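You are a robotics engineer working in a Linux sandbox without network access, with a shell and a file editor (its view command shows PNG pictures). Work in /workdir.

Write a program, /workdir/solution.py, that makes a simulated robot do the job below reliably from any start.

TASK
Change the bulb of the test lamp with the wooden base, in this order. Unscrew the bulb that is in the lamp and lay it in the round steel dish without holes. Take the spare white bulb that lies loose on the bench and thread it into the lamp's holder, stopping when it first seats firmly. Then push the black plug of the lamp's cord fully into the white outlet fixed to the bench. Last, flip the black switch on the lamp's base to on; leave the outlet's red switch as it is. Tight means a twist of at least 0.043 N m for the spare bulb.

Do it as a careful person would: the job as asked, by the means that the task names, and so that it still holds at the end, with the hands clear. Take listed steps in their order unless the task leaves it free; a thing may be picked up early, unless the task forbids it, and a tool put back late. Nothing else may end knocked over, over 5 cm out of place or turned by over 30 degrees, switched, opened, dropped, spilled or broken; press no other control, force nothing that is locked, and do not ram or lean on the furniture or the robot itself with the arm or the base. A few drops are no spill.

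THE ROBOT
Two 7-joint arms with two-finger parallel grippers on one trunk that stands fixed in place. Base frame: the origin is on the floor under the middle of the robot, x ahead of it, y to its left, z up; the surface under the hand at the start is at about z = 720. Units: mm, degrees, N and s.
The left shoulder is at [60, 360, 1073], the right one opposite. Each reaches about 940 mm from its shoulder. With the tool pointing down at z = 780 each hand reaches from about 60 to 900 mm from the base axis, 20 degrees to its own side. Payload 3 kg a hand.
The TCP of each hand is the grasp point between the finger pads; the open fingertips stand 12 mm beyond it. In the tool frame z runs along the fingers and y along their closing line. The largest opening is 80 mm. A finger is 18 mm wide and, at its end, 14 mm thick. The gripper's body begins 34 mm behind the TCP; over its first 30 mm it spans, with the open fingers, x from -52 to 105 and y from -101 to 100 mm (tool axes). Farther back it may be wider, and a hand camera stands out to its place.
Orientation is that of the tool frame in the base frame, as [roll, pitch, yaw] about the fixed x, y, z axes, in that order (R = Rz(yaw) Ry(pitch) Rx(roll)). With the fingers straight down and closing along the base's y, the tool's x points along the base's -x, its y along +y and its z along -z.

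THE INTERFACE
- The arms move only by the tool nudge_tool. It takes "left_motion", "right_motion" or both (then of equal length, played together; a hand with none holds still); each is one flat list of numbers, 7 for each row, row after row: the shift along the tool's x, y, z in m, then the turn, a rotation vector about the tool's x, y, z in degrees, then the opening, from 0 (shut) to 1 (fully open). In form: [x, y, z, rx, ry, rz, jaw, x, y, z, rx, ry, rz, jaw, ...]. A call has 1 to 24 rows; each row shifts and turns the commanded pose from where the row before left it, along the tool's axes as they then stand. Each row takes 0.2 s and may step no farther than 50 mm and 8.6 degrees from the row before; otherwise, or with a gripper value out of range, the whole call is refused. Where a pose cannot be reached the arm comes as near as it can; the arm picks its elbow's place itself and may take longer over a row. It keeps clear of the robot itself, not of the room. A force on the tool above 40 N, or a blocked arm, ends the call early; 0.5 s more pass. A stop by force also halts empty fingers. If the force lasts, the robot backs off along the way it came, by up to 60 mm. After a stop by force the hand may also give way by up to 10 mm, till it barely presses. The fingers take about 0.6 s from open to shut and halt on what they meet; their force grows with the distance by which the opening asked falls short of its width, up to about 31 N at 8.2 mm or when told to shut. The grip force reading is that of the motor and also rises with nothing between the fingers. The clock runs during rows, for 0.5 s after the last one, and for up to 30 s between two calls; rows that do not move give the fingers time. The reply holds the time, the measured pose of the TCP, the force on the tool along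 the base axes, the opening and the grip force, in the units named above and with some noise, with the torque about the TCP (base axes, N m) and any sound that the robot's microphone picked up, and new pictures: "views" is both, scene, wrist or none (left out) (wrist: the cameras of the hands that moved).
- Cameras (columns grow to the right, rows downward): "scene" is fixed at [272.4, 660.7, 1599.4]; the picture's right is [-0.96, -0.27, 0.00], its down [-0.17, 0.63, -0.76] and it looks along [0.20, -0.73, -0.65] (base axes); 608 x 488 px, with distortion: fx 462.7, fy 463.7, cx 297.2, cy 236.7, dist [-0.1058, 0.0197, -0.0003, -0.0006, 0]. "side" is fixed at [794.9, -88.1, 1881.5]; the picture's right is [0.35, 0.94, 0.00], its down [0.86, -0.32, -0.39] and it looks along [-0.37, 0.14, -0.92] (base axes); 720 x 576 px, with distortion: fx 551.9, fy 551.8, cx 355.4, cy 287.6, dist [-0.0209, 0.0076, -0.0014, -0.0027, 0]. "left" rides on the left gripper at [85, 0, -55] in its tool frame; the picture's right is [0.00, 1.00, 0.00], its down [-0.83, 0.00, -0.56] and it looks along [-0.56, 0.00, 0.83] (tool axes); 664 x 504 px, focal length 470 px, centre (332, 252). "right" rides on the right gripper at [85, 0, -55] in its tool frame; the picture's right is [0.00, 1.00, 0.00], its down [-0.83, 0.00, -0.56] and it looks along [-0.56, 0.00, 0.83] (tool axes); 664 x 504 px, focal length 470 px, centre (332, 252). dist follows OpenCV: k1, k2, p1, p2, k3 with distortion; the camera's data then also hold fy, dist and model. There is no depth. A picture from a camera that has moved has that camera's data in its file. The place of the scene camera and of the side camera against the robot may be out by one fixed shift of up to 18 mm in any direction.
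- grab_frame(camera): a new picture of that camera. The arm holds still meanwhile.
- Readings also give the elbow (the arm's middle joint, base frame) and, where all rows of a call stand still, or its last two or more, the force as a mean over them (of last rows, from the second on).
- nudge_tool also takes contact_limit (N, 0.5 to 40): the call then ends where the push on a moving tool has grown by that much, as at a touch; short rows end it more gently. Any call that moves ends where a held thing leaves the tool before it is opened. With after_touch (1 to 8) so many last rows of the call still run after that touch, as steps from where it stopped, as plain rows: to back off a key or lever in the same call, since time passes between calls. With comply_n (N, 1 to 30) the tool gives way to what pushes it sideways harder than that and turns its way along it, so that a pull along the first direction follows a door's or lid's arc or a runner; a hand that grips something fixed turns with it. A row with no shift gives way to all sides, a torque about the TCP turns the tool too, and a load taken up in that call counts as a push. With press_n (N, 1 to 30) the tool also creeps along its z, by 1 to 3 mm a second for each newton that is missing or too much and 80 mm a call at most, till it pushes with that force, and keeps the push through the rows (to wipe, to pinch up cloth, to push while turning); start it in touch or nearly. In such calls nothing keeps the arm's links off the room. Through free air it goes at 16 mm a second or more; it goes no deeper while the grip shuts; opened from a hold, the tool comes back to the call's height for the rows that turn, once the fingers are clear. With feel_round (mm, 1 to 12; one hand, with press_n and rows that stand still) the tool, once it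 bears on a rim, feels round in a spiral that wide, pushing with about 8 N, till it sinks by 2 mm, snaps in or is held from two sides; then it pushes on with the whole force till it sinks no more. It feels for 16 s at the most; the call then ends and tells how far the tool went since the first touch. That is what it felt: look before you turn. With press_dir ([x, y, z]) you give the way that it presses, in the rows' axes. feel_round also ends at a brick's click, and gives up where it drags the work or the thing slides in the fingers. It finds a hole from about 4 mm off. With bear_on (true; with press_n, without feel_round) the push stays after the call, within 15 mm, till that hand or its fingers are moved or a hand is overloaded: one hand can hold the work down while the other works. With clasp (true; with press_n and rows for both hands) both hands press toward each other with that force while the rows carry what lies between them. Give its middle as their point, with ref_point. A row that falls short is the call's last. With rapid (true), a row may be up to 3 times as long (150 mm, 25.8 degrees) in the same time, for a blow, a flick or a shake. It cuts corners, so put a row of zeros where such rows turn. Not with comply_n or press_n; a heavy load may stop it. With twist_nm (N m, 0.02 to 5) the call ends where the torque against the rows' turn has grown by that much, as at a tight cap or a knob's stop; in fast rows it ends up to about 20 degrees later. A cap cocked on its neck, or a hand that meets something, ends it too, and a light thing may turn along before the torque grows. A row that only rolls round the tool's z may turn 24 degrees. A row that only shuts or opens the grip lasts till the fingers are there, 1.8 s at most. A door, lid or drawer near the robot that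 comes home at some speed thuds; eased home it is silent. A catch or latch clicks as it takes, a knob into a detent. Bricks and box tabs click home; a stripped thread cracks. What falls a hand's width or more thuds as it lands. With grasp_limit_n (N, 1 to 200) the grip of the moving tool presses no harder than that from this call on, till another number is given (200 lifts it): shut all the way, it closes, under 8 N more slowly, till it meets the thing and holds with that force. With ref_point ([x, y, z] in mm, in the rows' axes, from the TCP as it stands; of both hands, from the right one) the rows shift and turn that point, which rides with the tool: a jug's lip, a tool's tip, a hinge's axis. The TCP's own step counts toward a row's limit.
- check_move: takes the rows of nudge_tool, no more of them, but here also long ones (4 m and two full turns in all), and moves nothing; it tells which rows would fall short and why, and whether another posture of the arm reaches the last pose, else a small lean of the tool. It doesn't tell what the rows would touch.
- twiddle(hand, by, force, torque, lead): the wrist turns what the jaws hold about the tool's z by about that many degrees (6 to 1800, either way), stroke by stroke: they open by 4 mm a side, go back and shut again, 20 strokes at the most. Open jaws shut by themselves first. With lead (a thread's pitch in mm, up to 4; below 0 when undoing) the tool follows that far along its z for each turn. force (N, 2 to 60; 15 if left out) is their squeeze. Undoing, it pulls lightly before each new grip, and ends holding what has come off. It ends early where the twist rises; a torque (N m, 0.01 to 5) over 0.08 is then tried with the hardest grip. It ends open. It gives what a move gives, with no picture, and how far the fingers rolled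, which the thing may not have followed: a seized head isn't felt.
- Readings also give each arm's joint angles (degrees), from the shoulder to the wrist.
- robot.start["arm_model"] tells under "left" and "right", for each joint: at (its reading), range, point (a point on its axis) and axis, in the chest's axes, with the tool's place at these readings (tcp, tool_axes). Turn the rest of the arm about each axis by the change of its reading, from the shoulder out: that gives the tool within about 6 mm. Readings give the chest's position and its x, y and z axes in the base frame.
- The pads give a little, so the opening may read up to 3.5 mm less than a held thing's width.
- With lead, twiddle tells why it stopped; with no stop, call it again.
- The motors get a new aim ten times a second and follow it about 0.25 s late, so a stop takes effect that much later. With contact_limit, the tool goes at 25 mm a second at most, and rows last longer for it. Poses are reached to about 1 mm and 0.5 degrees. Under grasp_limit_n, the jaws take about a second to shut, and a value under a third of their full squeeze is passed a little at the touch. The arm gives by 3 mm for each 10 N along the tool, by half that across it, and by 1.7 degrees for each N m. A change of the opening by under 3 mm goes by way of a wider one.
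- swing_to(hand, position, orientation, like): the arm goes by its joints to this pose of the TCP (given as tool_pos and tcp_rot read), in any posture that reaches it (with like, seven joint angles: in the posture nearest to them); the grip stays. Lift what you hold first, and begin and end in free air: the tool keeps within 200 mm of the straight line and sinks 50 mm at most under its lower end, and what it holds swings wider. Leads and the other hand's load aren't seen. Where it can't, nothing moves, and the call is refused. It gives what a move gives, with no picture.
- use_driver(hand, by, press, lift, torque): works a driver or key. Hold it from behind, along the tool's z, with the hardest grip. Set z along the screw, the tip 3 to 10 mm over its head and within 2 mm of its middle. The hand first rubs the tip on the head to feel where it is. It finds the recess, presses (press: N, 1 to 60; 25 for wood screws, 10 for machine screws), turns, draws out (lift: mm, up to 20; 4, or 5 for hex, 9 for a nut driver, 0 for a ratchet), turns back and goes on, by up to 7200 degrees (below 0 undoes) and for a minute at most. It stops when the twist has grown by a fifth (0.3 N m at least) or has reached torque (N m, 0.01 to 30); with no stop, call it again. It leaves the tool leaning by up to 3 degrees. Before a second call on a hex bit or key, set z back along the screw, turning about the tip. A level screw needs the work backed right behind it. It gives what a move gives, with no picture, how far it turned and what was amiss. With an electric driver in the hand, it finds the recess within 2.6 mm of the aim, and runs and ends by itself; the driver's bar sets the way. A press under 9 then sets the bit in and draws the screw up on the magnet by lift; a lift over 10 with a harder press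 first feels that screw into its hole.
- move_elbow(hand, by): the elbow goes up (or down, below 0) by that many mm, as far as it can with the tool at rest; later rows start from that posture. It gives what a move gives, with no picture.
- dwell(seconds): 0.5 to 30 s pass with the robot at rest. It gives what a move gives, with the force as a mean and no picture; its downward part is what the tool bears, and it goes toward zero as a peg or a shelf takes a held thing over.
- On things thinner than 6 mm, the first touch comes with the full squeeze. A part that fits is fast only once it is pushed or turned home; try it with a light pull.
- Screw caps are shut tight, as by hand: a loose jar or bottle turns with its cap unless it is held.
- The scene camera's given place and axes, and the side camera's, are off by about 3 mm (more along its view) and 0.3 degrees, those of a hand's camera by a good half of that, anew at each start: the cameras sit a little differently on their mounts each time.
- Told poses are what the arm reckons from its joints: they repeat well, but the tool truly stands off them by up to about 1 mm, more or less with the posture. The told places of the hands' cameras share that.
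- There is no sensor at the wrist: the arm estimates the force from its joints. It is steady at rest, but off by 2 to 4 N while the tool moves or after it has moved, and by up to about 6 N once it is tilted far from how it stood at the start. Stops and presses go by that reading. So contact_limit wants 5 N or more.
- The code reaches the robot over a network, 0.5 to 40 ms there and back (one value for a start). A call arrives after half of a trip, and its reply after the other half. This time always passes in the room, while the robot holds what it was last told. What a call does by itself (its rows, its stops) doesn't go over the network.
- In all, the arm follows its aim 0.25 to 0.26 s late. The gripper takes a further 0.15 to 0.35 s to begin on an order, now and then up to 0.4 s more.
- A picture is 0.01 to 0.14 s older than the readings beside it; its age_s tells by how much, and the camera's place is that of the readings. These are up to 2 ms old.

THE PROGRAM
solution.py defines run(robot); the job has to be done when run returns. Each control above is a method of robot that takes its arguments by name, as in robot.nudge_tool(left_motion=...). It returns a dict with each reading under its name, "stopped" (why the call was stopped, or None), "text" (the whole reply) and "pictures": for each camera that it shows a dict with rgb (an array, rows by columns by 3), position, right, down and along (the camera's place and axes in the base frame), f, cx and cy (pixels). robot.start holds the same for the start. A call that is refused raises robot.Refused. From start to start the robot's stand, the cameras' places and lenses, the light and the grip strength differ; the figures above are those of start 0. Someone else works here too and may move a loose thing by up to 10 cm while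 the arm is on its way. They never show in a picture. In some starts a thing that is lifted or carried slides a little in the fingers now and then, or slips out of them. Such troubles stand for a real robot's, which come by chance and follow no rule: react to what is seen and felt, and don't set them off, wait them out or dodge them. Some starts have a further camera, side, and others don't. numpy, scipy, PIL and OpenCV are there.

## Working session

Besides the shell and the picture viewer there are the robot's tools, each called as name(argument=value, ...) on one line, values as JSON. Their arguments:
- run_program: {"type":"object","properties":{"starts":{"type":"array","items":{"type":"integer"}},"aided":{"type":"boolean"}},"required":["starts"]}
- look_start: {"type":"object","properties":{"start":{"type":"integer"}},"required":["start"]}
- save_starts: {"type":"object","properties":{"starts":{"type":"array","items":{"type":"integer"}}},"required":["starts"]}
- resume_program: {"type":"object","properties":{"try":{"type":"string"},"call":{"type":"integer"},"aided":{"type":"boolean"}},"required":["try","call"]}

Start 0 reads:
clock: 0.0
left_tool_pos: [380.6, 151.9, 1425.2]
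left_tcp_rot: [-179.9, 0.0, 180.0]
left_ft_force: [0.0, 0.0, 0.0]
left_torque: [0.0, 0.0, 0.0]
left_finger_gap: 80.0
left_grip_force: 0.1
left_joint angles: [14.6, -19.2, 12.5, 84.2, 4.6, 114.4, 28.4]
left_elbow: [29.0, 350.1, 1397.8]
right_tool_pos: [429.4, -225.9, 1367.9]
right_tcp_rot: [180.0, -0.1, 180.0]
right_ft_force: [0.0, 0.0, 0.0]
right_torque: [0.0, 0.0, 0.0]
right_finger_gap: 80.0
right_grip_force: 0.0
right_joint angles: [8.9, -22.7, 7.6, 97.5, 3.1, 105.1, 16.8]
right_elbow: [12.0, -355.8, 1396.1]
chest position: [0.0, 0.0, 1073.0]
chest axes: [[1.0, -0.0002, 0.0], [0.0002, 1.0, 0.0], [0.0, 0.0, 1.0]]
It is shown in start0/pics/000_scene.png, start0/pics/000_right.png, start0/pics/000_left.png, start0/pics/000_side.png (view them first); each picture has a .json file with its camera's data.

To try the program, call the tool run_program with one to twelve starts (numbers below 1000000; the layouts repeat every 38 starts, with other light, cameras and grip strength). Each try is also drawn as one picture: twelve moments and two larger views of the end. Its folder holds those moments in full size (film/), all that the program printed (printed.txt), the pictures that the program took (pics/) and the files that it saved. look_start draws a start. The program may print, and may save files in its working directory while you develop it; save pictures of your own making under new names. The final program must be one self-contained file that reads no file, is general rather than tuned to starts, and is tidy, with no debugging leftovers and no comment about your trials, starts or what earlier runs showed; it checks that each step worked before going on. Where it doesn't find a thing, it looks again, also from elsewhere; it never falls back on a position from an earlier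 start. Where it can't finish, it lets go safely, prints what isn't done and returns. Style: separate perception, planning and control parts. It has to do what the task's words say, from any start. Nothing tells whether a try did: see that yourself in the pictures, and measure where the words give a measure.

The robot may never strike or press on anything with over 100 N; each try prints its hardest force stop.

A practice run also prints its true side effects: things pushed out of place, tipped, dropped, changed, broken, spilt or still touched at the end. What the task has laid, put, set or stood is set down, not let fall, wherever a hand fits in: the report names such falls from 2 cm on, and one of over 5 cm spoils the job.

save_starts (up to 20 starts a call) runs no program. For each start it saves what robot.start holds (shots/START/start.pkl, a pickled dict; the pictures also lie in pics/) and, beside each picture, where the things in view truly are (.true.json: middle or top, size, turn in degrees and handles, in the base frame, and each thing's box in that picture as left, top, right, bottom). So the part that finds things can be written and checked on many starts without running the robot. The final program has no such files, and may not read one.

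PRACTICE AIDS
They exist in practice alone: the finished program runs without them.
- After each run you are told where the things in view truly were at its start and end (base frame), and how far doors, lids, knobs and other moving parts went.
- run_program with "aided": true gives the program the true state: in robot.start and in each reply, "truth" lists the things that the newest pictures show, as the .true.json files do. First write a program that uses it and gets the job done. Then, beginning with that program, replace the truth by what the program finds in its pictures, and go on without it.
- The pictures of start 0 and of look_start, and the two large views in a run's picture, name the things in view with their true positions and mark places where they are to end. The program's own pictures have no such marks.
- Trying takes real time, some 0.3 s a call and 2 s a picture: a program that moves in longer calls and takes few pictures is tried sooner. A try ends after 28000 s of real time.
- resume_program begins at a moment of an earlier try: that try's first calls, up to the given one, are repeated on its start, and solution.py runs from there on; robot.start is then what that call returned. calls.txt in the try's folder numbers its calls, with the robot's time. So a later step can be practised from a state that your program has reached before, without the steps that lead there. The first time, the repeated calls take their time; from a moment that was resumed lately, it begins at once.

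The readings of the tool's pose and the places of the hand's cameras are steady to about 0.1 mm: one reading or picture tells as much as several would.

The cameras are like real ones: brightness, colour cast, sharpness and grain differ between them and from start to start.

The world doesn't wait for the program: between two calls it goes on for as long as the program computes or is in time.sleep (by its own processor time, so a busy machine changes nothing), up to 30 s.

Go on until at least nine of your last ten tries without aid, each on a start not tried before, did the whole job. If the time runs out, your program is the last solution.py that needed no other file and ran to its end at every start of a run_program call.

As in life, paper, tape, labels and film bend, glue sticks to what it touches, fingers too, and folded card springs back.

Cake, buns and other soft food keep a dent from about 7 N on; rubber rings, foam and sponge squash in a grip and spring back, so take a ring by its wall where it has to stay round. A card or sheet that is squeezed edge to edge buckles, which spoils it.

```bash
cd /workdir; ls -laR . | head -50; for f in start0/pics/*.json; do echo $f; cat $f; echo; done; nproc; free -g; python3 -c "import cv2, numpy, scipy; print(cv2.__version__, numpy.__version__, scipy.__version__)"; pip list 2>/dev/null
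```

```text
.:
total 16
drwxr-xr-x  4 agent agent 4096 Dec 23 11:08 .
drwxr-xr-x 22 root  root  4096 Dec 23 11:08 ..
drwxr-xr-x  2 agent agent 4096 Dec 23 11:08 pics
drwxr-xr-x  3 agent agent 4096 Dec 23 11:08 start0

./pics:
total 8
drwxr-xr-x 2 agent agent 4096 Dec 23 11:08 .
drwxr-xr-x 4 agent agent 4096 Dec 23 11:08 ..

./start0:
total 12
drwxr-xr-x 3 agent agent 4096 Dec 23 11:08 .
drwxr-xr-x 4 agent agent 4096 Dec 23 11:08 ..
drwxr-xr-x 2 agent agent 4096 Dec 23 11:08 pics

./start0/pics:
total 1884
drwxr-xr-x 2 agent agent   4096 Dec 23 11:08 .
drwxr-xr-x 3 agent agent   4096 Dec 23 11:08 ..
-rw-r--r-- 1 agent agent    195 Jan  1  1970 000_left.json
-rw-r--r-- 1 agent agent 482771 Jan  1  1970 000_left.png
-rw-r--r-- 1 agent agent    193 Jan  1  1970 000_right.json
-rw-r--r-- 1 agent agent 443433 Jan  1  1970 000_right.png
-rw-r--r-- 1 agent agent    277 Jan  1  1970 000_scene.json
-rw-r--r-- 1 agent agent 425977 Jan  1  1970 000_scene.png
-rw-r--r-- 1 agent agent    273 Jan  1  1970 000_side.json
-rw-r--r-- 1 agent agent 548535 Jan  1  1970 000_side.png
start0/pics/000_left.json
{"position": [296.5, 152.3, 1480.0], "right": [0.0015, 1.0, -0.0011], "down": [0.8261, -0.0006, 0.5634], "along": [0.5634, -0.0018, -0.8261], "f": 470.5, "cx": 332.0, "cy": 252.0, "age_s": 0.081}
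start0/pics/000_right.json
{"position": [344.2, -227.1, 1422.0], "right": [0.0016, 1.0, 0.0013], "down": [0.8276, -0.002, 0.5612], "along": [0.5612, 0.0002, -0.8277], "f": 470.5, "cx": 332.0, "cy": 252.0, "age_s": 0.079}
start0/pics/000_scene.json
{"position": [272.4, 660.7, 1599.4], "right": [-0.9638, -0.2668, 0.0], "down": [-0.1739, 0.6283, -0.7583], "along": [0.2023, -0.7308, -0.6519], "f": 462.7, "cx": 297.2, "cy": 236.7, "fy": 463.7, "dist": [-0.1058, 0.0197, -0.0003, -0.0006, 0], "model": "radial", "age_s": 0.074}
start0/pics/000_side.json
{"position": [794.9, -88.1, 1881.5], "right": [0.3468, 0.9379, 0.0], "down": [0.8627, -0.319, -0.3924], "along": [-0.3681, 0.1361, -0.9198], "f": 551.9, "cx": 355.4, "cy": 287.6, "fy": 551.8, "dist": [-0.0209, 0.0076, -0.0014, -0.0027, 0], "model": "radial", "age_s": 0.09}
2
               total        used        free      shared  buff/cache   available
Mem:               3           0           3           0           0           3
Swap:              0           0           0
4.12.0 2.3.5 1.16.1
```

View /workdir/start0/pics/000_scene.png

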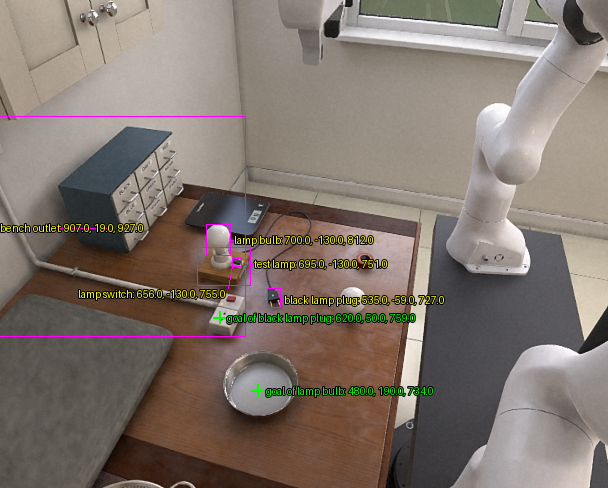

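View /workdir/start0/pics/000_side.png

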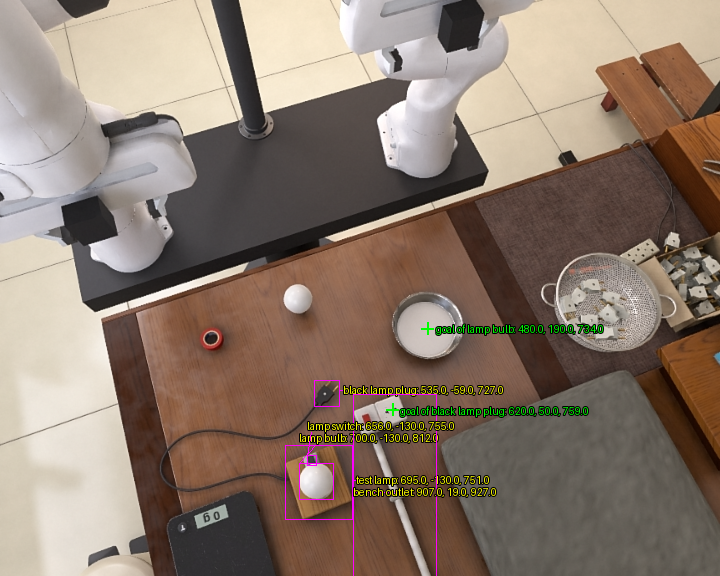

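View /workdir/start0/pics/000_left.png

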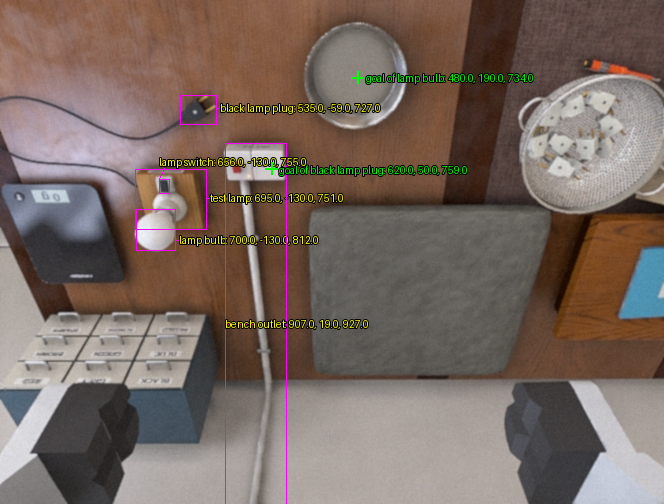

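View /workdir/start0/pics/000_right.png

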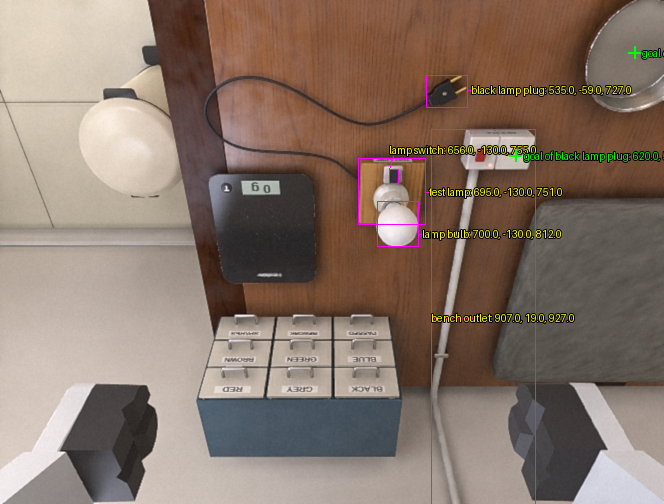

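save_starts(starts=[0,1,2,3,4,5,6,7,8,9,10,11,12,13,14,15,16,17,18,19])

```text
shots/0: start.pkl, pics/000_scene.true.json, pics/000_right.true.json, pics/000_left.true.json, pics/000_side.true.json
shots/1: start.pkl, pics/000_scene.true.json, pics/000_right.true.json, pics/000_left.true.json, pics/000_side.true.json
shots/2: start.pkl, pics/000_scene.true.json, pics/000_right.true.json, pics/000_left.true.json, pics/000_side.true.json
shots/3: start.pkl, pics/000_scene.true.json, pics/000_right.true.json, pics/000_left.true.json, pics/000_side.true.json
shots/4: start.pkl, pics/000_scene.true.json, pics/000_right.true.json, pics/000_left.true.json, pics/000_side.true.json
shots/5: start.pkl, pics/000_scene.true.json, pics/000_right.true.json, pics/000_left.true.json, pics/000_side.true.json
shots/6: start.pkl, pics/000_scene.true.json, pics/000_right.true.json, pics/000_left.true.json, pics/000_side.true.json
shots/7: start.pkl, pics/000_scene.true.json, pics/000_right.true.json, pics/000_left.true.json, pics/000_side.true.json
shots/8: start.pkl, pics/000_scene.true.json, pics/000_right.true.json, pics/000_left.true.json, pics/000_side.true.json
shots/9: start.pkl, pics/000_scene.true.json, pics/000_right.true.json, pics/000_left.true.json, pics/000_side.true.json
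shots/10: start.pkl, pics/000_scene.true.json, pics/000_right.true.json, pics/000_left.true.json, pics/000_side.true.json
shots/11: start.pkl, pics/000_scene.true.json, pics/000_right.true.json, pics/000_left.true.json, pics/000_side.true.json
shots/12: start.pkl, pics/000_scene.true.json, pics/000_right.true.json, pics/000_left.true.json, pics/000_side.true.json
shots/13: start.pkl, pics/000_scene.true.json, pics/000_right.true.json, pics/000_left.true.json, pics/000_side.true.json
shots/14: start.pkl, pics/000_scene.true.json, pics/000_right.true.json, pics/000_left.true.json, pics/000_side.true.json
shots/15: start.pkl, pics/000_scene.true.json, pics/000_right.true.json, pics/000_left.true.json, pics/000_side.true.json
shots/16: start.pkl, pics/000_scene.true.json, pics/000_right.true.json, pics/000_left.true.json, pics/000_side.true.json
shots/17: start.pkl, pics/000_scene.true.json, pics/000_right.true.json, pics/000_left.true.json, pics/000_side.true.json
shots/18: start.pkl, pics/000_scene.true.json, pics/000_right.true.json, pics/000_left.true.json, pics/000_side.true.json
shots/19: start.pkl, pics/000_scene.true.json, pics/000_right.true.json, pics/000_left.true.json, pics/000_side.true.json
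```

```bash
cd /workdir; ls -R shots | head -40; for f in shots/0/pics/*.true.json; do echo $f; cat $f; echo; done
```

```text
shots:
0
1
10
11
12
13
14
15
16
17
18
19
2
3
4
5
6
7
8
9

shots/0:
pics
start.pkl

shots/0/pics:
000_left.json
000_left.png
000_left.true.json
000_right.json
000_right.png
000_right.true.json
000_scene.json
000_scene.png
000_scene.true.json
000_side.json
000_side.png
000_side.true.json

shots/0/pics/000_left.true.json
{"time_s": 0.0, "things": [{"name": "test lamp", "centre": [695.0, -130.0, 751.0], "size": [100.0, 110.0, 62.0], "yaw": -90.0, "tilt": 0, "foot_top_z": [720.0, 782.0], "box": [135, 169, 206, 229]}, {"name": "lamp bulb", "centre": [700.0, -130.0, 812.0], "size": [60.0, 57.0, 99.0], "yaw": -90.0, "tilt": 0, "foot_top_z": [762.0, 861.0], "box": [136, 209, 175, 250]}, {"name": "parts dish", "top": [480.0, 190.0, 734.0], "size": [94.0, 94.0], "yaw": -90.0}, {"name": "black lamp plug", "centre": [535.0, -59.0, 727.0], "size": [29.0, 15.0, 54.0], "yaw": -150.0, "tilt": 90, "foot_top_z": [720.0, 735.0], "box": [180, 95, 216, 124]}, {"name": "bench outlet", "centre": [907.0, 19.0, 927.0], "size": [114.0, 626.0, 418.0], "yaw": -90.0, "tilt": 0, "foot_top_z": [718.0, 1136.0], "box": [225, 143, 286, 504]}, {"name": "lamp switch", "centre": [656.0, -130.0, 755.0], "moves": "turns", "axis": [0.0, 1.0, 0.0], "pivot": [657.0, -130.0, 752.0], "now": -12.0, "shut_open": [-12.0, 12.0], "box": [159, 179, 169, 193]}]}
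shots/0/pics/000_right.true.json
{"time_s": 0.0, "things": [{"name": "test lamp", "centre": [695.0, -130.0, 751.0], "size": [100.0, 110.0, 62.0], "yaw": -90.0, "tilt": 0, "foot_top_z": [720.0, 782.0], "box": [358, 158, 425, 224]}, {"name": "lamp bulb", "centre": [700.0, -130.0, 812.0], "size": [60.0, 57.0, 99.0], "yaw": -90.0, "tilt": 0, "foot_top_z": [762.0, 861.0], "box": [377, 201, 418, 246]}, {"name": "parts dish", "top": [480.0, 190.0, 734.0], "size": [94.0, 94.0], "yaw": -90.0}, {"name": "black lamp plug", "centre": [535.0, -59.0, 727.0], "size": [29.0, 15.0, 54.0], "yaw": -150.0, "tilt": 90, "foot_top_z": [720.0, 735.0], "box": [426, 75, 467, 107]}, {"name": "bench outlet", "centre": [907.0, 19.0, 927.0], "size": [114.0, 626.0, 418.0], "yaw": -90.0, "tilt": 0, "foot_top_z": [718.0, 1136.0], "box": [431, 129, 535, 504]}, {"name": "lamp switch", "centre": [656.0, -130.0, 755.0], "moves": "turns", "axis": [0.0, 1.0, 0.0], "pivot": [657.0, -130.0, 752.0], "now": -12.0, "shut_open": [-12.0, 12.0], "box": [389, 169, 398, 183]}]}
shots/0/pics/000_scene.true.json
{"time_s": 0.0, "things": [{"name": "test lamp", "centre": [695.0, -130.0, 751.0], "size": [100.0, 110.0, 62.0], "yaw": -90.0, "tilt": 0, "foot_top_z": [720.0, 782.0], "box": [197, 247, 250, 285]}, {"name": "lamp bulb", "centre": [700.0, -130.0, 812.0], "size": [60.0, 57.0, 99.0], "yaw": -90.0, "tilt": 0, "foot_top_z": [762.0, 861.0], "box": [206, 224, 230, 255]}, {"name": "parts dish", "top": [480.0, 190.0, 734.0], "size": [94.0, 94.0], "yaw": -90.0}, {"name": "black lamp plug", "centre": [535.0, -59.0, 727.0], "size": [29.0, 15.0, 54.0], "yaw": -150.0, "tilt": 90, "foot_top_z": [720.0, 735.0], "box": [267, 288, 280, 307]}, {"name": "bench outlet", "centre": [907.0, 19.0, 927.0], "size": [114.0, 626.0, 418.0], "yaw":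 -90.0, "tilt": 0, "foot_top_z": [718.0, 1136.0], "box": [-27, 116, 245, 336]}, {"name": "lamp switch", "centre": [656.0, -130.0, 755.0], "moves": "turns", "axis": [0.0, 1.0, 0.0], "pivot": [657.0, -130.0, 752.0], "now": -12.0, "shut_open": [-12.0, 12.0], "box": [232, 258, 241, 266]}]}
shots/0/pics/000_side.true.json
{"time_s": 0.0, "things": [{"name": "test lamp", "centre": [695.0, -130.0, 751.0], "size": [100.0, 110.0, 62.0], "yaw": -90.0, "tilt": 0, "foot_top_z": [720.0, 782.0], "box": [285, 445, 352, 519]}, {"name": "lamp bulb", "centre": [700.0, -130.0, 812.0], "size": [60.0, 57.0, 99.0], "yaw": -90.0, "tilt": 0, "foot_top_z": [762.0, 861.0], "box": [299, 463, 333, 499]}, {"name": "parts dish", "top": [480.0, 190.0, 734.0], "size": [94.0, 94.0], "yaw": -90.0}, {"name": "black lamp plug", "centre": [535.0, -59.0, 727.0], "size": [29.0, 15.0, 54.0], "yaw": -150.0, "tilt": 90, "foot_top_z": [720.0, 735.0], "box": [314, 380, 339, 406]}, {"name": "bench outlet", "centre": [907.0, 19.0, 927.0], "size": [114.0, 626.0, 418.0], "yaw": -90.0, "tilt": 0, "foot_top_z": [718.0, 1136.0], "box": [353, 394, 436, 587]}, {"name": "lamp switch", "centre": [656.0, -130.0, 755.0], "moves": "turns", "axis": [0.0, 1.0, 0.0], "pivot": [657.0, -130.0, 752.0], "now": -12.0, "shut_open": [-12.0, 12.0], "box": [307, 455, 316, 465]}]}
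```

save_starts(starts=[20,21,22,23,24,25,26,27,28,29,30,31,32,33,34,35,36,37])

```text
shots/20: start.pkl, pics/000_scene.true.json, pics/000_right.true.json, pics/000_left.true.json, pics/000_side.true.json
shots/21: start.pkl, pics/000_scene.true.json, pics/000_right.true.json, pics/000_left.true.json, pics/000_side.true.json
shots/22: start.pkl, pics/000_scene.true.json, pics/000_right.true.json, pics/000_left.true.json, pics/000_side.true.json
shots/23: start.pkl, pics/000_scene.true.json, pics/000_right.true.json, pics/000_left.true.json, pics/000_side.true.json
shots/24: start.pkl, pics/000_scene.true.json, pics/000_right.true.json, pics/000_left.true.json, pics/000_side.true.json
shots/25: start.pkl, pics/000_scene.true.json, pics/000_right.true.json, pics/000_left.true.json, pics/000_side.true.json
shots/26: start.pkl, pics/000_scene.true.json, pics/000_right.true.json, pics/000_left.true.json, pics/000_side.true.json
shots/27: start.pkl, pics/000_scene.true.json, pics/000_right.true.json, pics/000_left.true.json, pics/000_side.true.json
shots/28: start.pkl, pics/000_scene.true.json, pics/000_right.true.json, pics/000_left.true.json, pics/000_side.true.json
shots/29: start.pkl, pics/000_scene.true.json, pics/000_right.true.json, pics/000_left.true.json, pics/000_side.true.json
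shots/30: start.pkl, pics/000_scene.true.json, pics/000_right.true.json, pics/000_left.true.json, pics/000_side.true.json
shots/31: start.pkl, pics/000_scene.true.json, pics/000_right.true.json, pics/000_left.true.json, pics/000_side.true.json
shots/32: start.pkl, pics/000_scene.true.json, pics/000_right.true.json, pics/000_left.true.json, pics/000_side.true.json
shots/33: start.pkl, pics/000_scene.true.json, pics/000_right.true.json, pics/000_left.true.json, pics/000_side.true.json
shots/34: start.pkl, pics/000_scene.true.json, pics/000_right.true.json, pics/000_left.true.json, pics/000_side.true.json
shots/35: start.pkl, pics/000_scene.true.json, pics/000_right.true.json, pics/000_left.true.json, pics/000_side.true.json
shots/36: start.pkl, pics/000_scene.true.json, pics/000_right.true.json, pics/000_left.true.json, pics/000_side.true.json
shots/37: start.pkl, pics/000_scene.true.json, pics/000_right.true.json, pics/000_left.true.json, pics/000_side.true.json
```

```bash
cd /workdir; cat > /tmp/s.py <<'E'
import pickle, json, glob, numpy as np
d=pickle.load(open('shots/0/start.pkl','rb'))
for k,v in d.items():
    if k=='pictures':
        for c,p in v.items(): print(c,{a:(b.shape if a=='rgb' else b) for a,b in p.items()})
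    else: print(k,v)
for s in range(38):
    d=pickle.load(open(f'shots/{s}/start.pkl','rb'))
    T={}
    for f in glob.glob(f'shots/{s}/pics/*.true.json'):
        for t in json.load(open(f))['things']: T[t['name']]=t
    print('==',s,list(d['pictures']),d['left_tool_pos'],d['right_tool_pos'],d.get('chest position'))
    for n,t in sorted(T.items()): print('   ',{k:v for k,v in t.items() if k not in('box','moves','shut_open')}.values())
E
python3 /tmp/s.py | sed 's/dict_values//; s/\.0\b//g' | head -120
```

```text
stopped None
text clock: 0
left_tool_pos: [380.6, 151.9, 1425.2]
left_tcp_rot: [-179.9, 0, 180]
left_ft_force: [0, 0, 0]
left_torque: [0, 0, 0]
left_finger_gap: 80
left_grip_force: 0.1
left_joint angles: [14.6, -19.2, 12.5, 84.2, 4.6, 114.4, 28.4]
left_elbow: [29, 350.1, 1397.8]
right_tool_pos: [429.4, -225.9, 1367.9]
right_tcp_rot: [180, -0.1, 180]
right_ft_force: [0, 0, 0]
right_torque: [0, 0, 0]
right_finger_gap: 80
right_grip_force: 0
right_joint angles: [8.9, -22.7, 7.6, 97.5, 3.1, 105.1, 16.8]
right_elbow: [12, -355.8, 1396.1]
chest position: [0, 0, 1073]
chest axes: [[1, -0.0002, 0], [0.0002, 1, 0], [0, 0, 1]]
clock 0
left_tool_pos [380.6, 151.9, 1425.2]
left_tcp_rot [-179.9, 0, 180]
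left_ft_force [0, 0, 0]
left_torque [0, 0, 0]
left_finger_gap 80
left_grip_force 0.1
left_joint angles [14.6, -19.2, 12.5, 84.2, 4.6, 114.4, 28.4]
left_elbow [29, 350.1, 1397.8]
right_tool_pos [429.4, -225.9, 1367.9]
right_tcp_rot [180, -0.1, 180]
right_ft_force [0, 0, 0]
right_torque [0, 0, 0]
right_finger_gap 80
right_grip_force 0
right_joint angles [8.9, -22.7, 7.6, 97.5, 3.1, 105.1, 16.8]
right_elbow [12, -355.8, 1396.1]
chest position [0, 0, 1073]
chest axes [[1, -0.0002, 0], [0.0002, 1, 0], [0, 0, 1]]
scene {'position': array([ 272.4,  660.7, 1599.4]), 'right': array([-0.9638, -0.2668,  0.    ]), 'down': array([-0.1739,  0.6283, -0.7583]), 'along': array([ 0.2023, -0.7308, -0.6519]), 'f': 462.7, 'cx': 297.2, 'cy': 236.7, 'fy': 463.7, 'dist': array([-0.1058,  0.0197, -0.0003, -0.0006,  0.    ]), 'model': 'radial', 'age_s': 0.074, 'rgb': (488, 608, 3)}
right {'position': array([ 344.2, -227.1, 1422. ]), 'right': array([0.0016, 1.    , 0.0013]), 'down': array([ 0.8276, -0.002 ,  0.5612]), 'along': array([ 5.612e-01,  2.000e-04, -8.277e-01]), 'f': 470.5, 'cx': 332, 'cy': 252, 'age_s': 0.079, 'rgb': (504, 664, 3)}
left {'position': array([ 296.5,  152.3, 1480. ]), 'right': array([ 0.0015,  1.    , -0.0011]), 'down': array([ 8.261e-01, -6.000e-04,  5.634e-01]), 'along': array([ 0.5634, -0.0018, -0.8261]), 'f': 470.5, 'cx': 332, 'cy': 252, 'age_s': 0.081, 'rgb': (504, 664, 3)}
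side {'position': array([ 794.9,  -88.1, 1881.5]), 'right': array([0.3468, 0.9379, 0.    ]), 'down': array([ 0.8627, -0.319 , -0.3924]), 'along': array([-0.3681,  0.1361, -0.9198]), 'f': 551.9, 'cx': 355.4, 'cy': 287.6, 'fy': 551.8, 'dist': array([-0.0209,  0.0076, -0.0014, -0.0027,  0.    ]), 'model': 'radial', 'age_s': 0.09, 'rgb': (576, 720, 3)}
arm_model {'left': {'at': [14.61, -19.16, 12.53, 84.17, 4.56, 114.42, 28.38], 'range': [[-164, 164], [-99, 99], [-164, 164], [6, 174], [-164, 164], [-33, 179], [-209, 119]], 'point': [[60, 360, 0], [60, 360, 0], [-40.4, 386.2, 298.5], [28.7, 349.7, 324.9], [303.2, 194.3, 559], [303.2, 194.3, 559], [380.7, 152.3, 452.2]], 'axis': [[0, 0, -1], [0.2523, 0.9677, 0], [0.3176, -0.0828, -0.9446], [0.4446, 0.8929, 0.0712], [-0.8009, 0.4319, -0.4147], [0.4751, 0.8799, -0.0012], [-0.0008, 0.0018, 1]], 'slides': [False, False, False, False, False, False, False], 'tcp': [380.8, 152.2, 352.2], 'tool_axes': [[-1, -0.0002, -0.0008], [-0.0002, 1, -0.0018], [0.0008, -0.0018, -1]]}, 'right': {'at': [8.94, -22.73, 7.64, 97.52, 3.11, 105.07, 16.8], 'range': [[-164, 164], [-99, 99], [-164, 164], [6, 174], [-164, 164], [-33, 179], [-209, 119]], 'point': [[60, -360, 0], [60, -360, 0], [-60.6, -379, 291.5], [12.2, -356.4, 323.1], [345.6, -251.3, 502.1], [345.6, -251.3, 502.1], [429.7, -225.8, 394.9]], 'axis': [[0, 0, 1], [-0.1554, 0.9878, 0], [-0.3817, -0.0601, 0.9223], [-0.2751, 0.96, -0.0513], [0.9248, 0.2789, 0.2589], [-0.289, 0.9573, 0.0011], [-0.0015, 0.0007, -1]], 'slides': [False, False, False, False, False, False, False], 'tcp': [429.6, -225.7, 294.9], 'tool_axes': [[-1, 0.0001, 0.0015], [0.0001, 1, 0.0007], [-0.0015, 0.0007, -1]]}}
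== 0 ['scene', 'right', 'left', 'side'] [380.6, 151.9, 1425.2] [429.4, -225.9, 1367.9] [0, 0, 1073]
    (['bench outlet', [907, 19, 927], [114, 626, 418], -90, 0, [718, 1136]])
    (['black lamp plug', [535, -59, 727], [29, 15, 54], -150, 90, [720, 735]])
    (['lamp bulb', [700, -130, 812], [60, 57, 99], -90, 0, [762, 861]])
    (['lamp switch', [656, -130, 755], [0, 1, 0], [657, -130, 752], -12])
    (['parts dish', [480, 190, 734], [94, 94], -90])
    (['test lamp', [695, -130, 751], [100, 110, 62], -90, 0, [720, 782]])
== 1 ['scene', 'right', 'left', 'side'] [334.6, 30.8, 1440.7] [411.2, -257.5, 1430.1] [-0.2, 0, 1073]
    (['bench outlet', [907, -81, 927], [114, 626, 418], -90, 0, [718, 1136]])
    (['black lamp plug', [535, -159, 727], [29, 15, 54], -150, 90, [720, 735]])
    (['lamp bulb', [700, -230, 812], [60, 57, 99], -90, 0, [762, 861]])
    (['lamp switch', [656, -230, 755], [0, 1, 0], [657, -230, 752], -12])
    (['parts dish', [480, 90, 734], [94, 94], -90])
    (['test lamp', [695, -230, 751], [100, 110, 62], -90, 0, [720, 782]])
== 2 ['scene', 'right', 'left', 'side'] [332.3, 45, 1438.3] [488.3, -351.3, 1412.6] [0, 0.1, 1073]
    (['bench outlet', [907, -31, 927], [114, 626, 418], -90, 0, [718, 1136]])
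    (['black lamp plug', [535, -109, 727], [29, 15, 54], -150, 90, [720, 735]])
    (['lamp bulb', [700, -180, 812], [60, 57, 99], -90, 0, [762, 861]])
    (['lamp switch', [656, -180, 755], [0, 1, 0], [657, -180, 752], -12])
    (['parts dish', [480, 140, 734], [94, 94], -90])
    (['test lamp', [695, -180, 751], [100, 110, 62], -90, 0, [720, 782]])
== 3 ['scene', 'right', 'left', 'side'] [316.8, 108.8, 1450.7] [365.8, -186.5, 1443.1] [0.1, -0, 1072.8]
    (['bench outlet', [907, 19, 927], [114, 626, 418], -90, 0, [718, 1136]])
    (['black lamp plug', [535, -59, 727], [29, 15, 54], -150, 90, [720, 735]])
    (['lamp bulb', [700, -130, 812], [60, 57, 99], -90, 0, [762, 861]])
    (['lamp switch', [656, -130, 755], [0, 1, 0], [657, -130, 752], -12])
    (['parts dish', [480, 190, 734], [94, 94], -90])
    (['test lamp', [695, -130, 751], [100, 110, 62], -90, 0, [720, 782]])
== 4 ['scene', 'right', 'left', 'side'] [329.6, 62.9, 1453] [530.5, -366.1, 1378.9] [0.1, 0.1, 1073]
    (['bench outlet', [907, -81, 927], [114, 626, 418], -90, 0, [718, 1136]])
    (['black lamp plug', [535, -159, 727], [29, 15, 54], -150, 90, [720, 735]])
    (['lamp bulb', [700, -230, 812], [60, 57, 99], -90, 0, [762, 861]])
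    (['lamp switch', [656, -230, 755], [0, 1, 0], [657, -230, 752], -12])
    (['parts dish', [480, 90, 734], [94, 94], -90])
    (['test lamp', [695, -230, 751], [100, 110, 62], -90, 0, [720, 782]])
== 5 ['scene', 'right', 'left', 'side'] [406.7, 55.6, 1369.9] [453.7, -240.8, 1411.6] [-0.1, 0.1, 1072.9]
    (['bench outlet', [907, -31, 927], [114, 626, 418], -90, 0, [718, 1136]])
    (['black lamp plug', [535, -109, 727], [29, 15, 54], -150, 90, [720, 735]])
    (['lamp bulb', [700, -180, 812], [60, 57, 99], -90, 0, [762, 861]])
    (['lamp switch', [656, -180, 755], [0, 1, 0], [657, -180, 752], -12])
    (['parts dish', [480, 140, 734], [94, 94], -90])
    (['test lamp', [695, -180, 751], [100, 110, 62], -90, 0, [720, 782]])
== 6 ['scene', 'right', 'left', 'side'] [449.8, 182.4, 1397.8] [439, -206, 1420.7] [0.1, 0.1, 1073.1]
    (['bench outlet', [907, 19, 927], [114, 626, 418], -90, 0, [718, 1136]])
    (['black lamp plug', [535, -59, 727], [29, 15, 54], -150, 90, [720, 735]])
    (['lamp bulb', [700, -130, 812], [60, 57, 99], -90, 0, [762, 861]])
    (['lamp switch', [656, -130, 755], [0, 1, 0], [657, -130, 752], -12])
    (['parts dish', [480, 190, 734], [94, 94], -90])
    (['test lamp', [695, -130, 751], [100, 110, 62], -90, 0, [720, 782]])
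== 7 ['scene', 'right', 'left', 'side'] [330.4, 60.7, 1412.1] [503, -432.6, 1349.4] [0.1, 0.1, 1072.9]
    (['bench outlet', [907, -81, 927], [114, 626, 418], -90, 0, [718, 1136]])
    (['black lamp plug', [535, -159, 727], [29, 15, 54], -150, 90, [720, 735]])
    (['lamp bulb', [700, -230, 812], [60, 57, 99], -90, 0, [762, 861]])
    (['lamp switch', [656, -230, 755], [0, 1, 0], [657, -230, 752], -12])
    (['parts dish', [480, 90, 734], [94, 94], -90])
    (['test lamp', [695, -230, 751], [100, 110, 62], -90, 0, [720, 782]])
== 8 ['scene', 'right', 'left', 'side'] [330.5, 62.6, 1442.6] [420.6, -241.7, 1417] [0.1, -0.1, 1073]
    (['bench outlet', [907, -31, 927], [114, 626, 418], -90, 0, [718, 1136]])
    (['black lamp plug', [535, -109, 727], [29, 15, 54], -150, 90, [720, 735]])
    (['lamp bulb', [700, -180, 812], [60, 57, 99], -90, 0, [762, 861]])
    (['lamp switch', [656, -180, 755], [0, 1, 0], [657, -180, 752], -12])
    (['parts dish', [480, 140, 734], [94, 94], -90])
    (['test lamp', [695, -180, 751], [100, 110, 62], -90, 0, [720, 782]])
== 9 ['scene', 'right', 'left', 'side'] [467, 132.3, 1351.3] [451.2, -252.3, 1428.4] [-0.2, -0.1, 1073]
    (['bench outlet', [907, 19, 927], [114, 626, 418], -90, 0, [718, 1136]])
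    (['black lamp plug', [535, -59, 727], [29, 15, 54], -150, 90, [720, 735]])
    (['lamp bulb', [700, -130, 812], [60, 57, 99], -90, 0, [762, 861]])
    (['lamp switch', [656, -130, 755], [0, 1, 0], [657, -130, 752], -12])
    (['parts dish', [480, 190, 734], [94, 94], -90])
    (['test lamp', [695, -130, 751], [100, 110, 62], -90, 0, [720, 782]])
== 10 ['scene', 'right', 'left', 'side'] [333.1, 44.5, 1418.4] [398.7, -275.6, 1433.4] [0.1, 0, 1073.1]
    (['bench outlet', [907, -81, 927], [114, 626, 418], -90, 0, [718, 1136]])
    (['black lamp plug', [535, -159, 727], [29, 15, 54], -150, 90, [720, 735]])
    (['lamp bulb', [700, -230, 812], [60, 57, 99], -90, 0, [762, 861]])
    (['lamp switch', [656, -230, 755], [0, 1, 0], [657, -230, 752], -12])
    (['parts dish', [480, 90, 734], [94, 94], -90])
```

```bash
cd /workdir; cat > /tmp/s.py <<'E'
import pickle, json, glob, numpy as np, cv2
ims=[];ims2=[]
for s in range(38):
    d=pickle.load(open(f'shots/{s}/start.pkl','rb'))
    T={}
    for f in glob.glob(f'shots/{s}/pics/*.true.json'):
        for t in json.load(open(f))['things']: T[t['name']]=t
    print(s,len(d['pictures']),' | '.join(f"{n.split()[-1]} {[int(x) for x in t.get('centre',t.get('top'))]} {t.get('yaw','')}" for n,t in sorted(T.items()) if 'switch' not in n))
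    im=cv2.resize(d['pictures']['side']['rgb'],(400,320),interpolation=cv2.INTER_AREA)[...,::-1].copy()
    cv2.putText(im,str(s),(5,25),0,0.9,(0,255,0),2)
    ims.append(im)
for k in range(2):
    a=ims[k*20:k*20+20]
    while len(a)<20: a.append(a[0]*0)
    cv2.imwrite(f'/tmp/m{k}.png',np.vstack([np.hstack(a[i*5:i*5+5]) for i in range(4)]))
E
python3 /tmp/s.py
```

```text
0 4 outlet [907, 19, 927] -90.0 | plug [535, -59, 727] -150.0 | bulb [700, -130, 812] -90.0 | dish [480, 190, 734] -90.0 | lamp [695, -130, 751] -90.0
1 4 outlet [907, -81, 927] -90.0 | plug [535, -159, 727] -150.0 | bulb [700, -230, 812] -90.0 | dish [480, 90, 734] -90.0 | lamp [695, -230, 751] -90.0
2 4 outlet [907, -31, 927] -90.0 | plug [535, -109, 727] -150.0 | bulb [700, -180, 812] -90.0 | dish [480, 140, 734] -90.0 | lamp [695, -180, 751] -90.0
3 4 outlet [907, 19, 927] -90.0 | plug [535, -59, 727] -150.0 | bulb [700, -130, 812] -90.0 | dish [480, 190, 734] -90.0 | lamp [695, -130, 751] -90.0
4 4 outlet [907, -81, 927] -90.0 | plug [535, -159, 727] -150.0 | bulb [700, -230, 812] -90.0 | dish [480, 90, 734] -90.0 | lamp [695, -230, 751] -90.0
5 4 outlet [907, -31, 927] -90.0 | plug [535, -109, 727] -150.0 | bulb [700, -180, 812] -90.0 | dish [480, 140, 734] -90.0 | lamp [695, -180, 751] -90.0
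6 4 outlet [907, 19, 927] -90.0 | plug [535, -59, 727] -150.0 | bulb [700, -130, 812] -90.0 | dish [480, 190, 734] -90.0 | lamp [695, -130, 751] -90.0
7 4 outlet [907, -81, 927] -90.0 | plug [535, -159, 727] -150.0 | bulb [700, -230, 812] -90.0 | dish [480, 90, 734] -90.0 | lamp [695, -230, 751] -90.0
8 4 outlet [907, -31, 927] -90.0 | plug [535, -109, 727] -150.0 | bulb [700, -180, 812] -90.0 | dish [480, 140, 734] -90.0 | lamp [695, -180, 751] -90.0
9 4 outlet [907, 19, 927] -90.0 | plug [535, -59, 727] -150.0 | bulb [700, -130, 812] -90.0 | dish [480, 190, 734] -90.0 | lamp [695, -130, 751] -90.0
10 4 outlet [907, -81, 927] -90.0 | plug [535, -159, 727] -150.0 | bulb [700, -230, 812] -90.0 | dish [480, 90, 734] -90.0 | lamp [695, -230, 751] -90.0
11 4 outlet [907, -31, 927] -90.0 | plug [535, -109, 727] -150.0 | bulb [700, -180, 812] -90.0 | dish [480, 140, 734] -90.0 | lamp [695, -180, 751] -90.0
12 4 outlet [907, 19, 927] -90.0 | plug [535, -59, 727] -150.0 | bulb [700, -130, 812] -90.0 | dish [480, 190, 734] -90.0 | lamp [695, -130, 751] -90.0
13 4 outlet [907, -81, 927] -90.0 | plug [535, -159, 727] -150.0 | bulb [700, -230, 812] -90.0 | dish [480, 90, 734] -90.0 | lamp [695, -230, 751] -90.0
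14 4 outlet [907, -31, 927] -90.0 | plug [535, -109, 727] -150.0 | bulb [700, -180, 812] -90.0 | dish [480, 140, 734] -90.0 | lamp [695, -180, 751] -90.0
15 4 outlet [907, 19, 927] -90.0 | plug [535, -59, 727] -150.0 | bulb [700, -130, 812] -90.0 | dish [480, 190, 734] -90.0 | lamp [695, -130, 751] -90.0
16 4 outlet [907, -81, 927] -90.0 | plug [535, -159, 727] -150.0 | bulb [700, -230, 812] -90.0 | dish [480, 90, 734] -90.0 | lamp [695, -230, 751] -90.0
17 4 outlet [907, -31, 927] -90.0 | plug [535, -109, 727] -150.0 | bulb [700, -180, 812] -90.0 | dish [480, 140, 734] -90.0 | lamp [695, -180, 751] -90.0
18 4 outlet [907, -81, 927] -90.0 | plug [535, -159, 727] -150.0 | bulb [700, -230, 812] -90.0 | dish [480, 90, 734] -90.0 | lamp [695, -230, 751] -90.0
19 4 outlet [907, -31, 927] -90.0 | plug [535, -109, 727] -150.0 | bulb [700, -180, 812] -90.0 | dish [480, 140, 734] -90.0 | lamp [695, -180, 751] -90.0
20 4 outlet [907, -81, 927] -90.0 | plug [535, -159, 727] -150.0 | bulb [700, -230, 812] -90.0 | dish [480, 90, 734] -90.0 | lamp [695, -230, 751] -90.0
21 4 outlet [907, -31, 927] -90.0 | plug [535, -109, 727] -150.0 | bulb [700, -180, 812] -90.0 | dish [480, 140, 734] -90.0 | lamp [695, -180, 751] -90.0
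22 4 outlet [907, -81, 927] -90.0 | plug [535, -159, 727] -150.0 | bulb [700, -230, 812] -90.0 | dish [480, 90, 734] -90.0 | lamp [695, -230, 751] -90.0
23 4 outlet [907, -31, 927] -90.0 | plug [535, -109, 727] -150.0 | bulb [700, -180, 812] -90.0 | dish [480, 140, 734] -90.0 | lamp [695, -180, 751] -90.0
24 4 outlet [907, -81, 927] -90.0 | plug [535, -159, 727] -150.0 | bulb [700, -230, 812] -90.0 | dish [480, 90, 734] -90.0 | lamp [695, -230, 751] -90.0
25 4 outlet [907, -31, 927] -90.0 | plug [535, -109, 727] -150.0 | bulb [700, -180, 812] -90.0 | dish [480, 140, 734] -90.0 | lamp [695, -180, 751] -90.0
26 4 outlet [907, -81, 927] -90.0 | plug [535, -159, 727] -150.0 | bulb [700, -230, 812] -90.0 | dish [480, 90, 734] -90.0 | lamp [695, -230, 751] -90.0
27 4 outlet [907, -31, 927] -90.0 | plug [535, -109, 727] -150.0 | bulb [700, -180, 812] -90.0 | dish [480, 140, 734] -90.0 | lamp [695, -180, 751] -90.0
28 4 outlet [907, -81, 927] -90.0 | plug [535, -159, 727] -150.0 | bulb [700, -230, 812] -90.0 | dish [480, 90, 734] -90.0 | lamp [695, -230, 751] -90.0
29 4 outlet [907, -31, 927] -90.0 | plug [535, -109, 727] -150.0 | bulb [700, -180, 812] -90.0 | dish [480, 140, 734] -90.0 | lamp [695, -180, 751] -90.0
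30 4 outlet [907, -81, 927] -90.0 | plug [535, -159, 727] -150.0 | bulb [700, -230, 812] -90.0 | dish [480, 90, 734] -90.0 | lamp [695, -230, 751] -90.0
31 4 outlet [907, -31, 927] -90.0 | plug [535, -109, 727] -150.0 | bulb [700, -180, 812] -90.0 | dish [480, 140, 734] -90.0 | lamp [695, -180, 751] -90.0
32 4 outlet [907, -81, 927] -90.0 | plug [535, -159, 727] -150.0 | bulb [700, -230, 812] -90.0 | dish [480, 90, 734] -90.0 | lamp [695, -230, 751] -90.0
33 4 outlet [907, -31, 927] -90.0 | plug [535, -109, 727] -150.0 | bulb [700, -180, 812] -90.0 | dish [480, 140, 734] -90.0 | lamp [695, -180, 751] -90.0
34 4 outlet [907, -81, 927] -90.0 | plug [535, -159, 727] -150.0 | bulb [700, -230, 812] -90.0 | dish [480, 90, 734] -90.0 | lamp [695, -230, 751] -90.0
35 4 outlet [907, -31, 927] -90.0 | plug [535, -109, 727] -150.0 | bulb [700, -180, 812] -90.0 | dish [480, 140, 734] -90.0 | lamp [695, -180, 751] -90.0
36 4 outlet [907, -81, 927] -90.0 | plug [535, -159, 727] -150.0 | bulb [700, -230, 812] -90.0 | dish [480, 90, 734] -90.0 | lamp [695, -230, 751] -90.0
37 4 outlet [907, -31, 927] -90.0 | plug [535, -109, 727] -150.0 | bulb [700, -180, 812] -90.0 | dish [480, 140, 734] -90.0 | lamp [695, -180, 751] -90.0
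```

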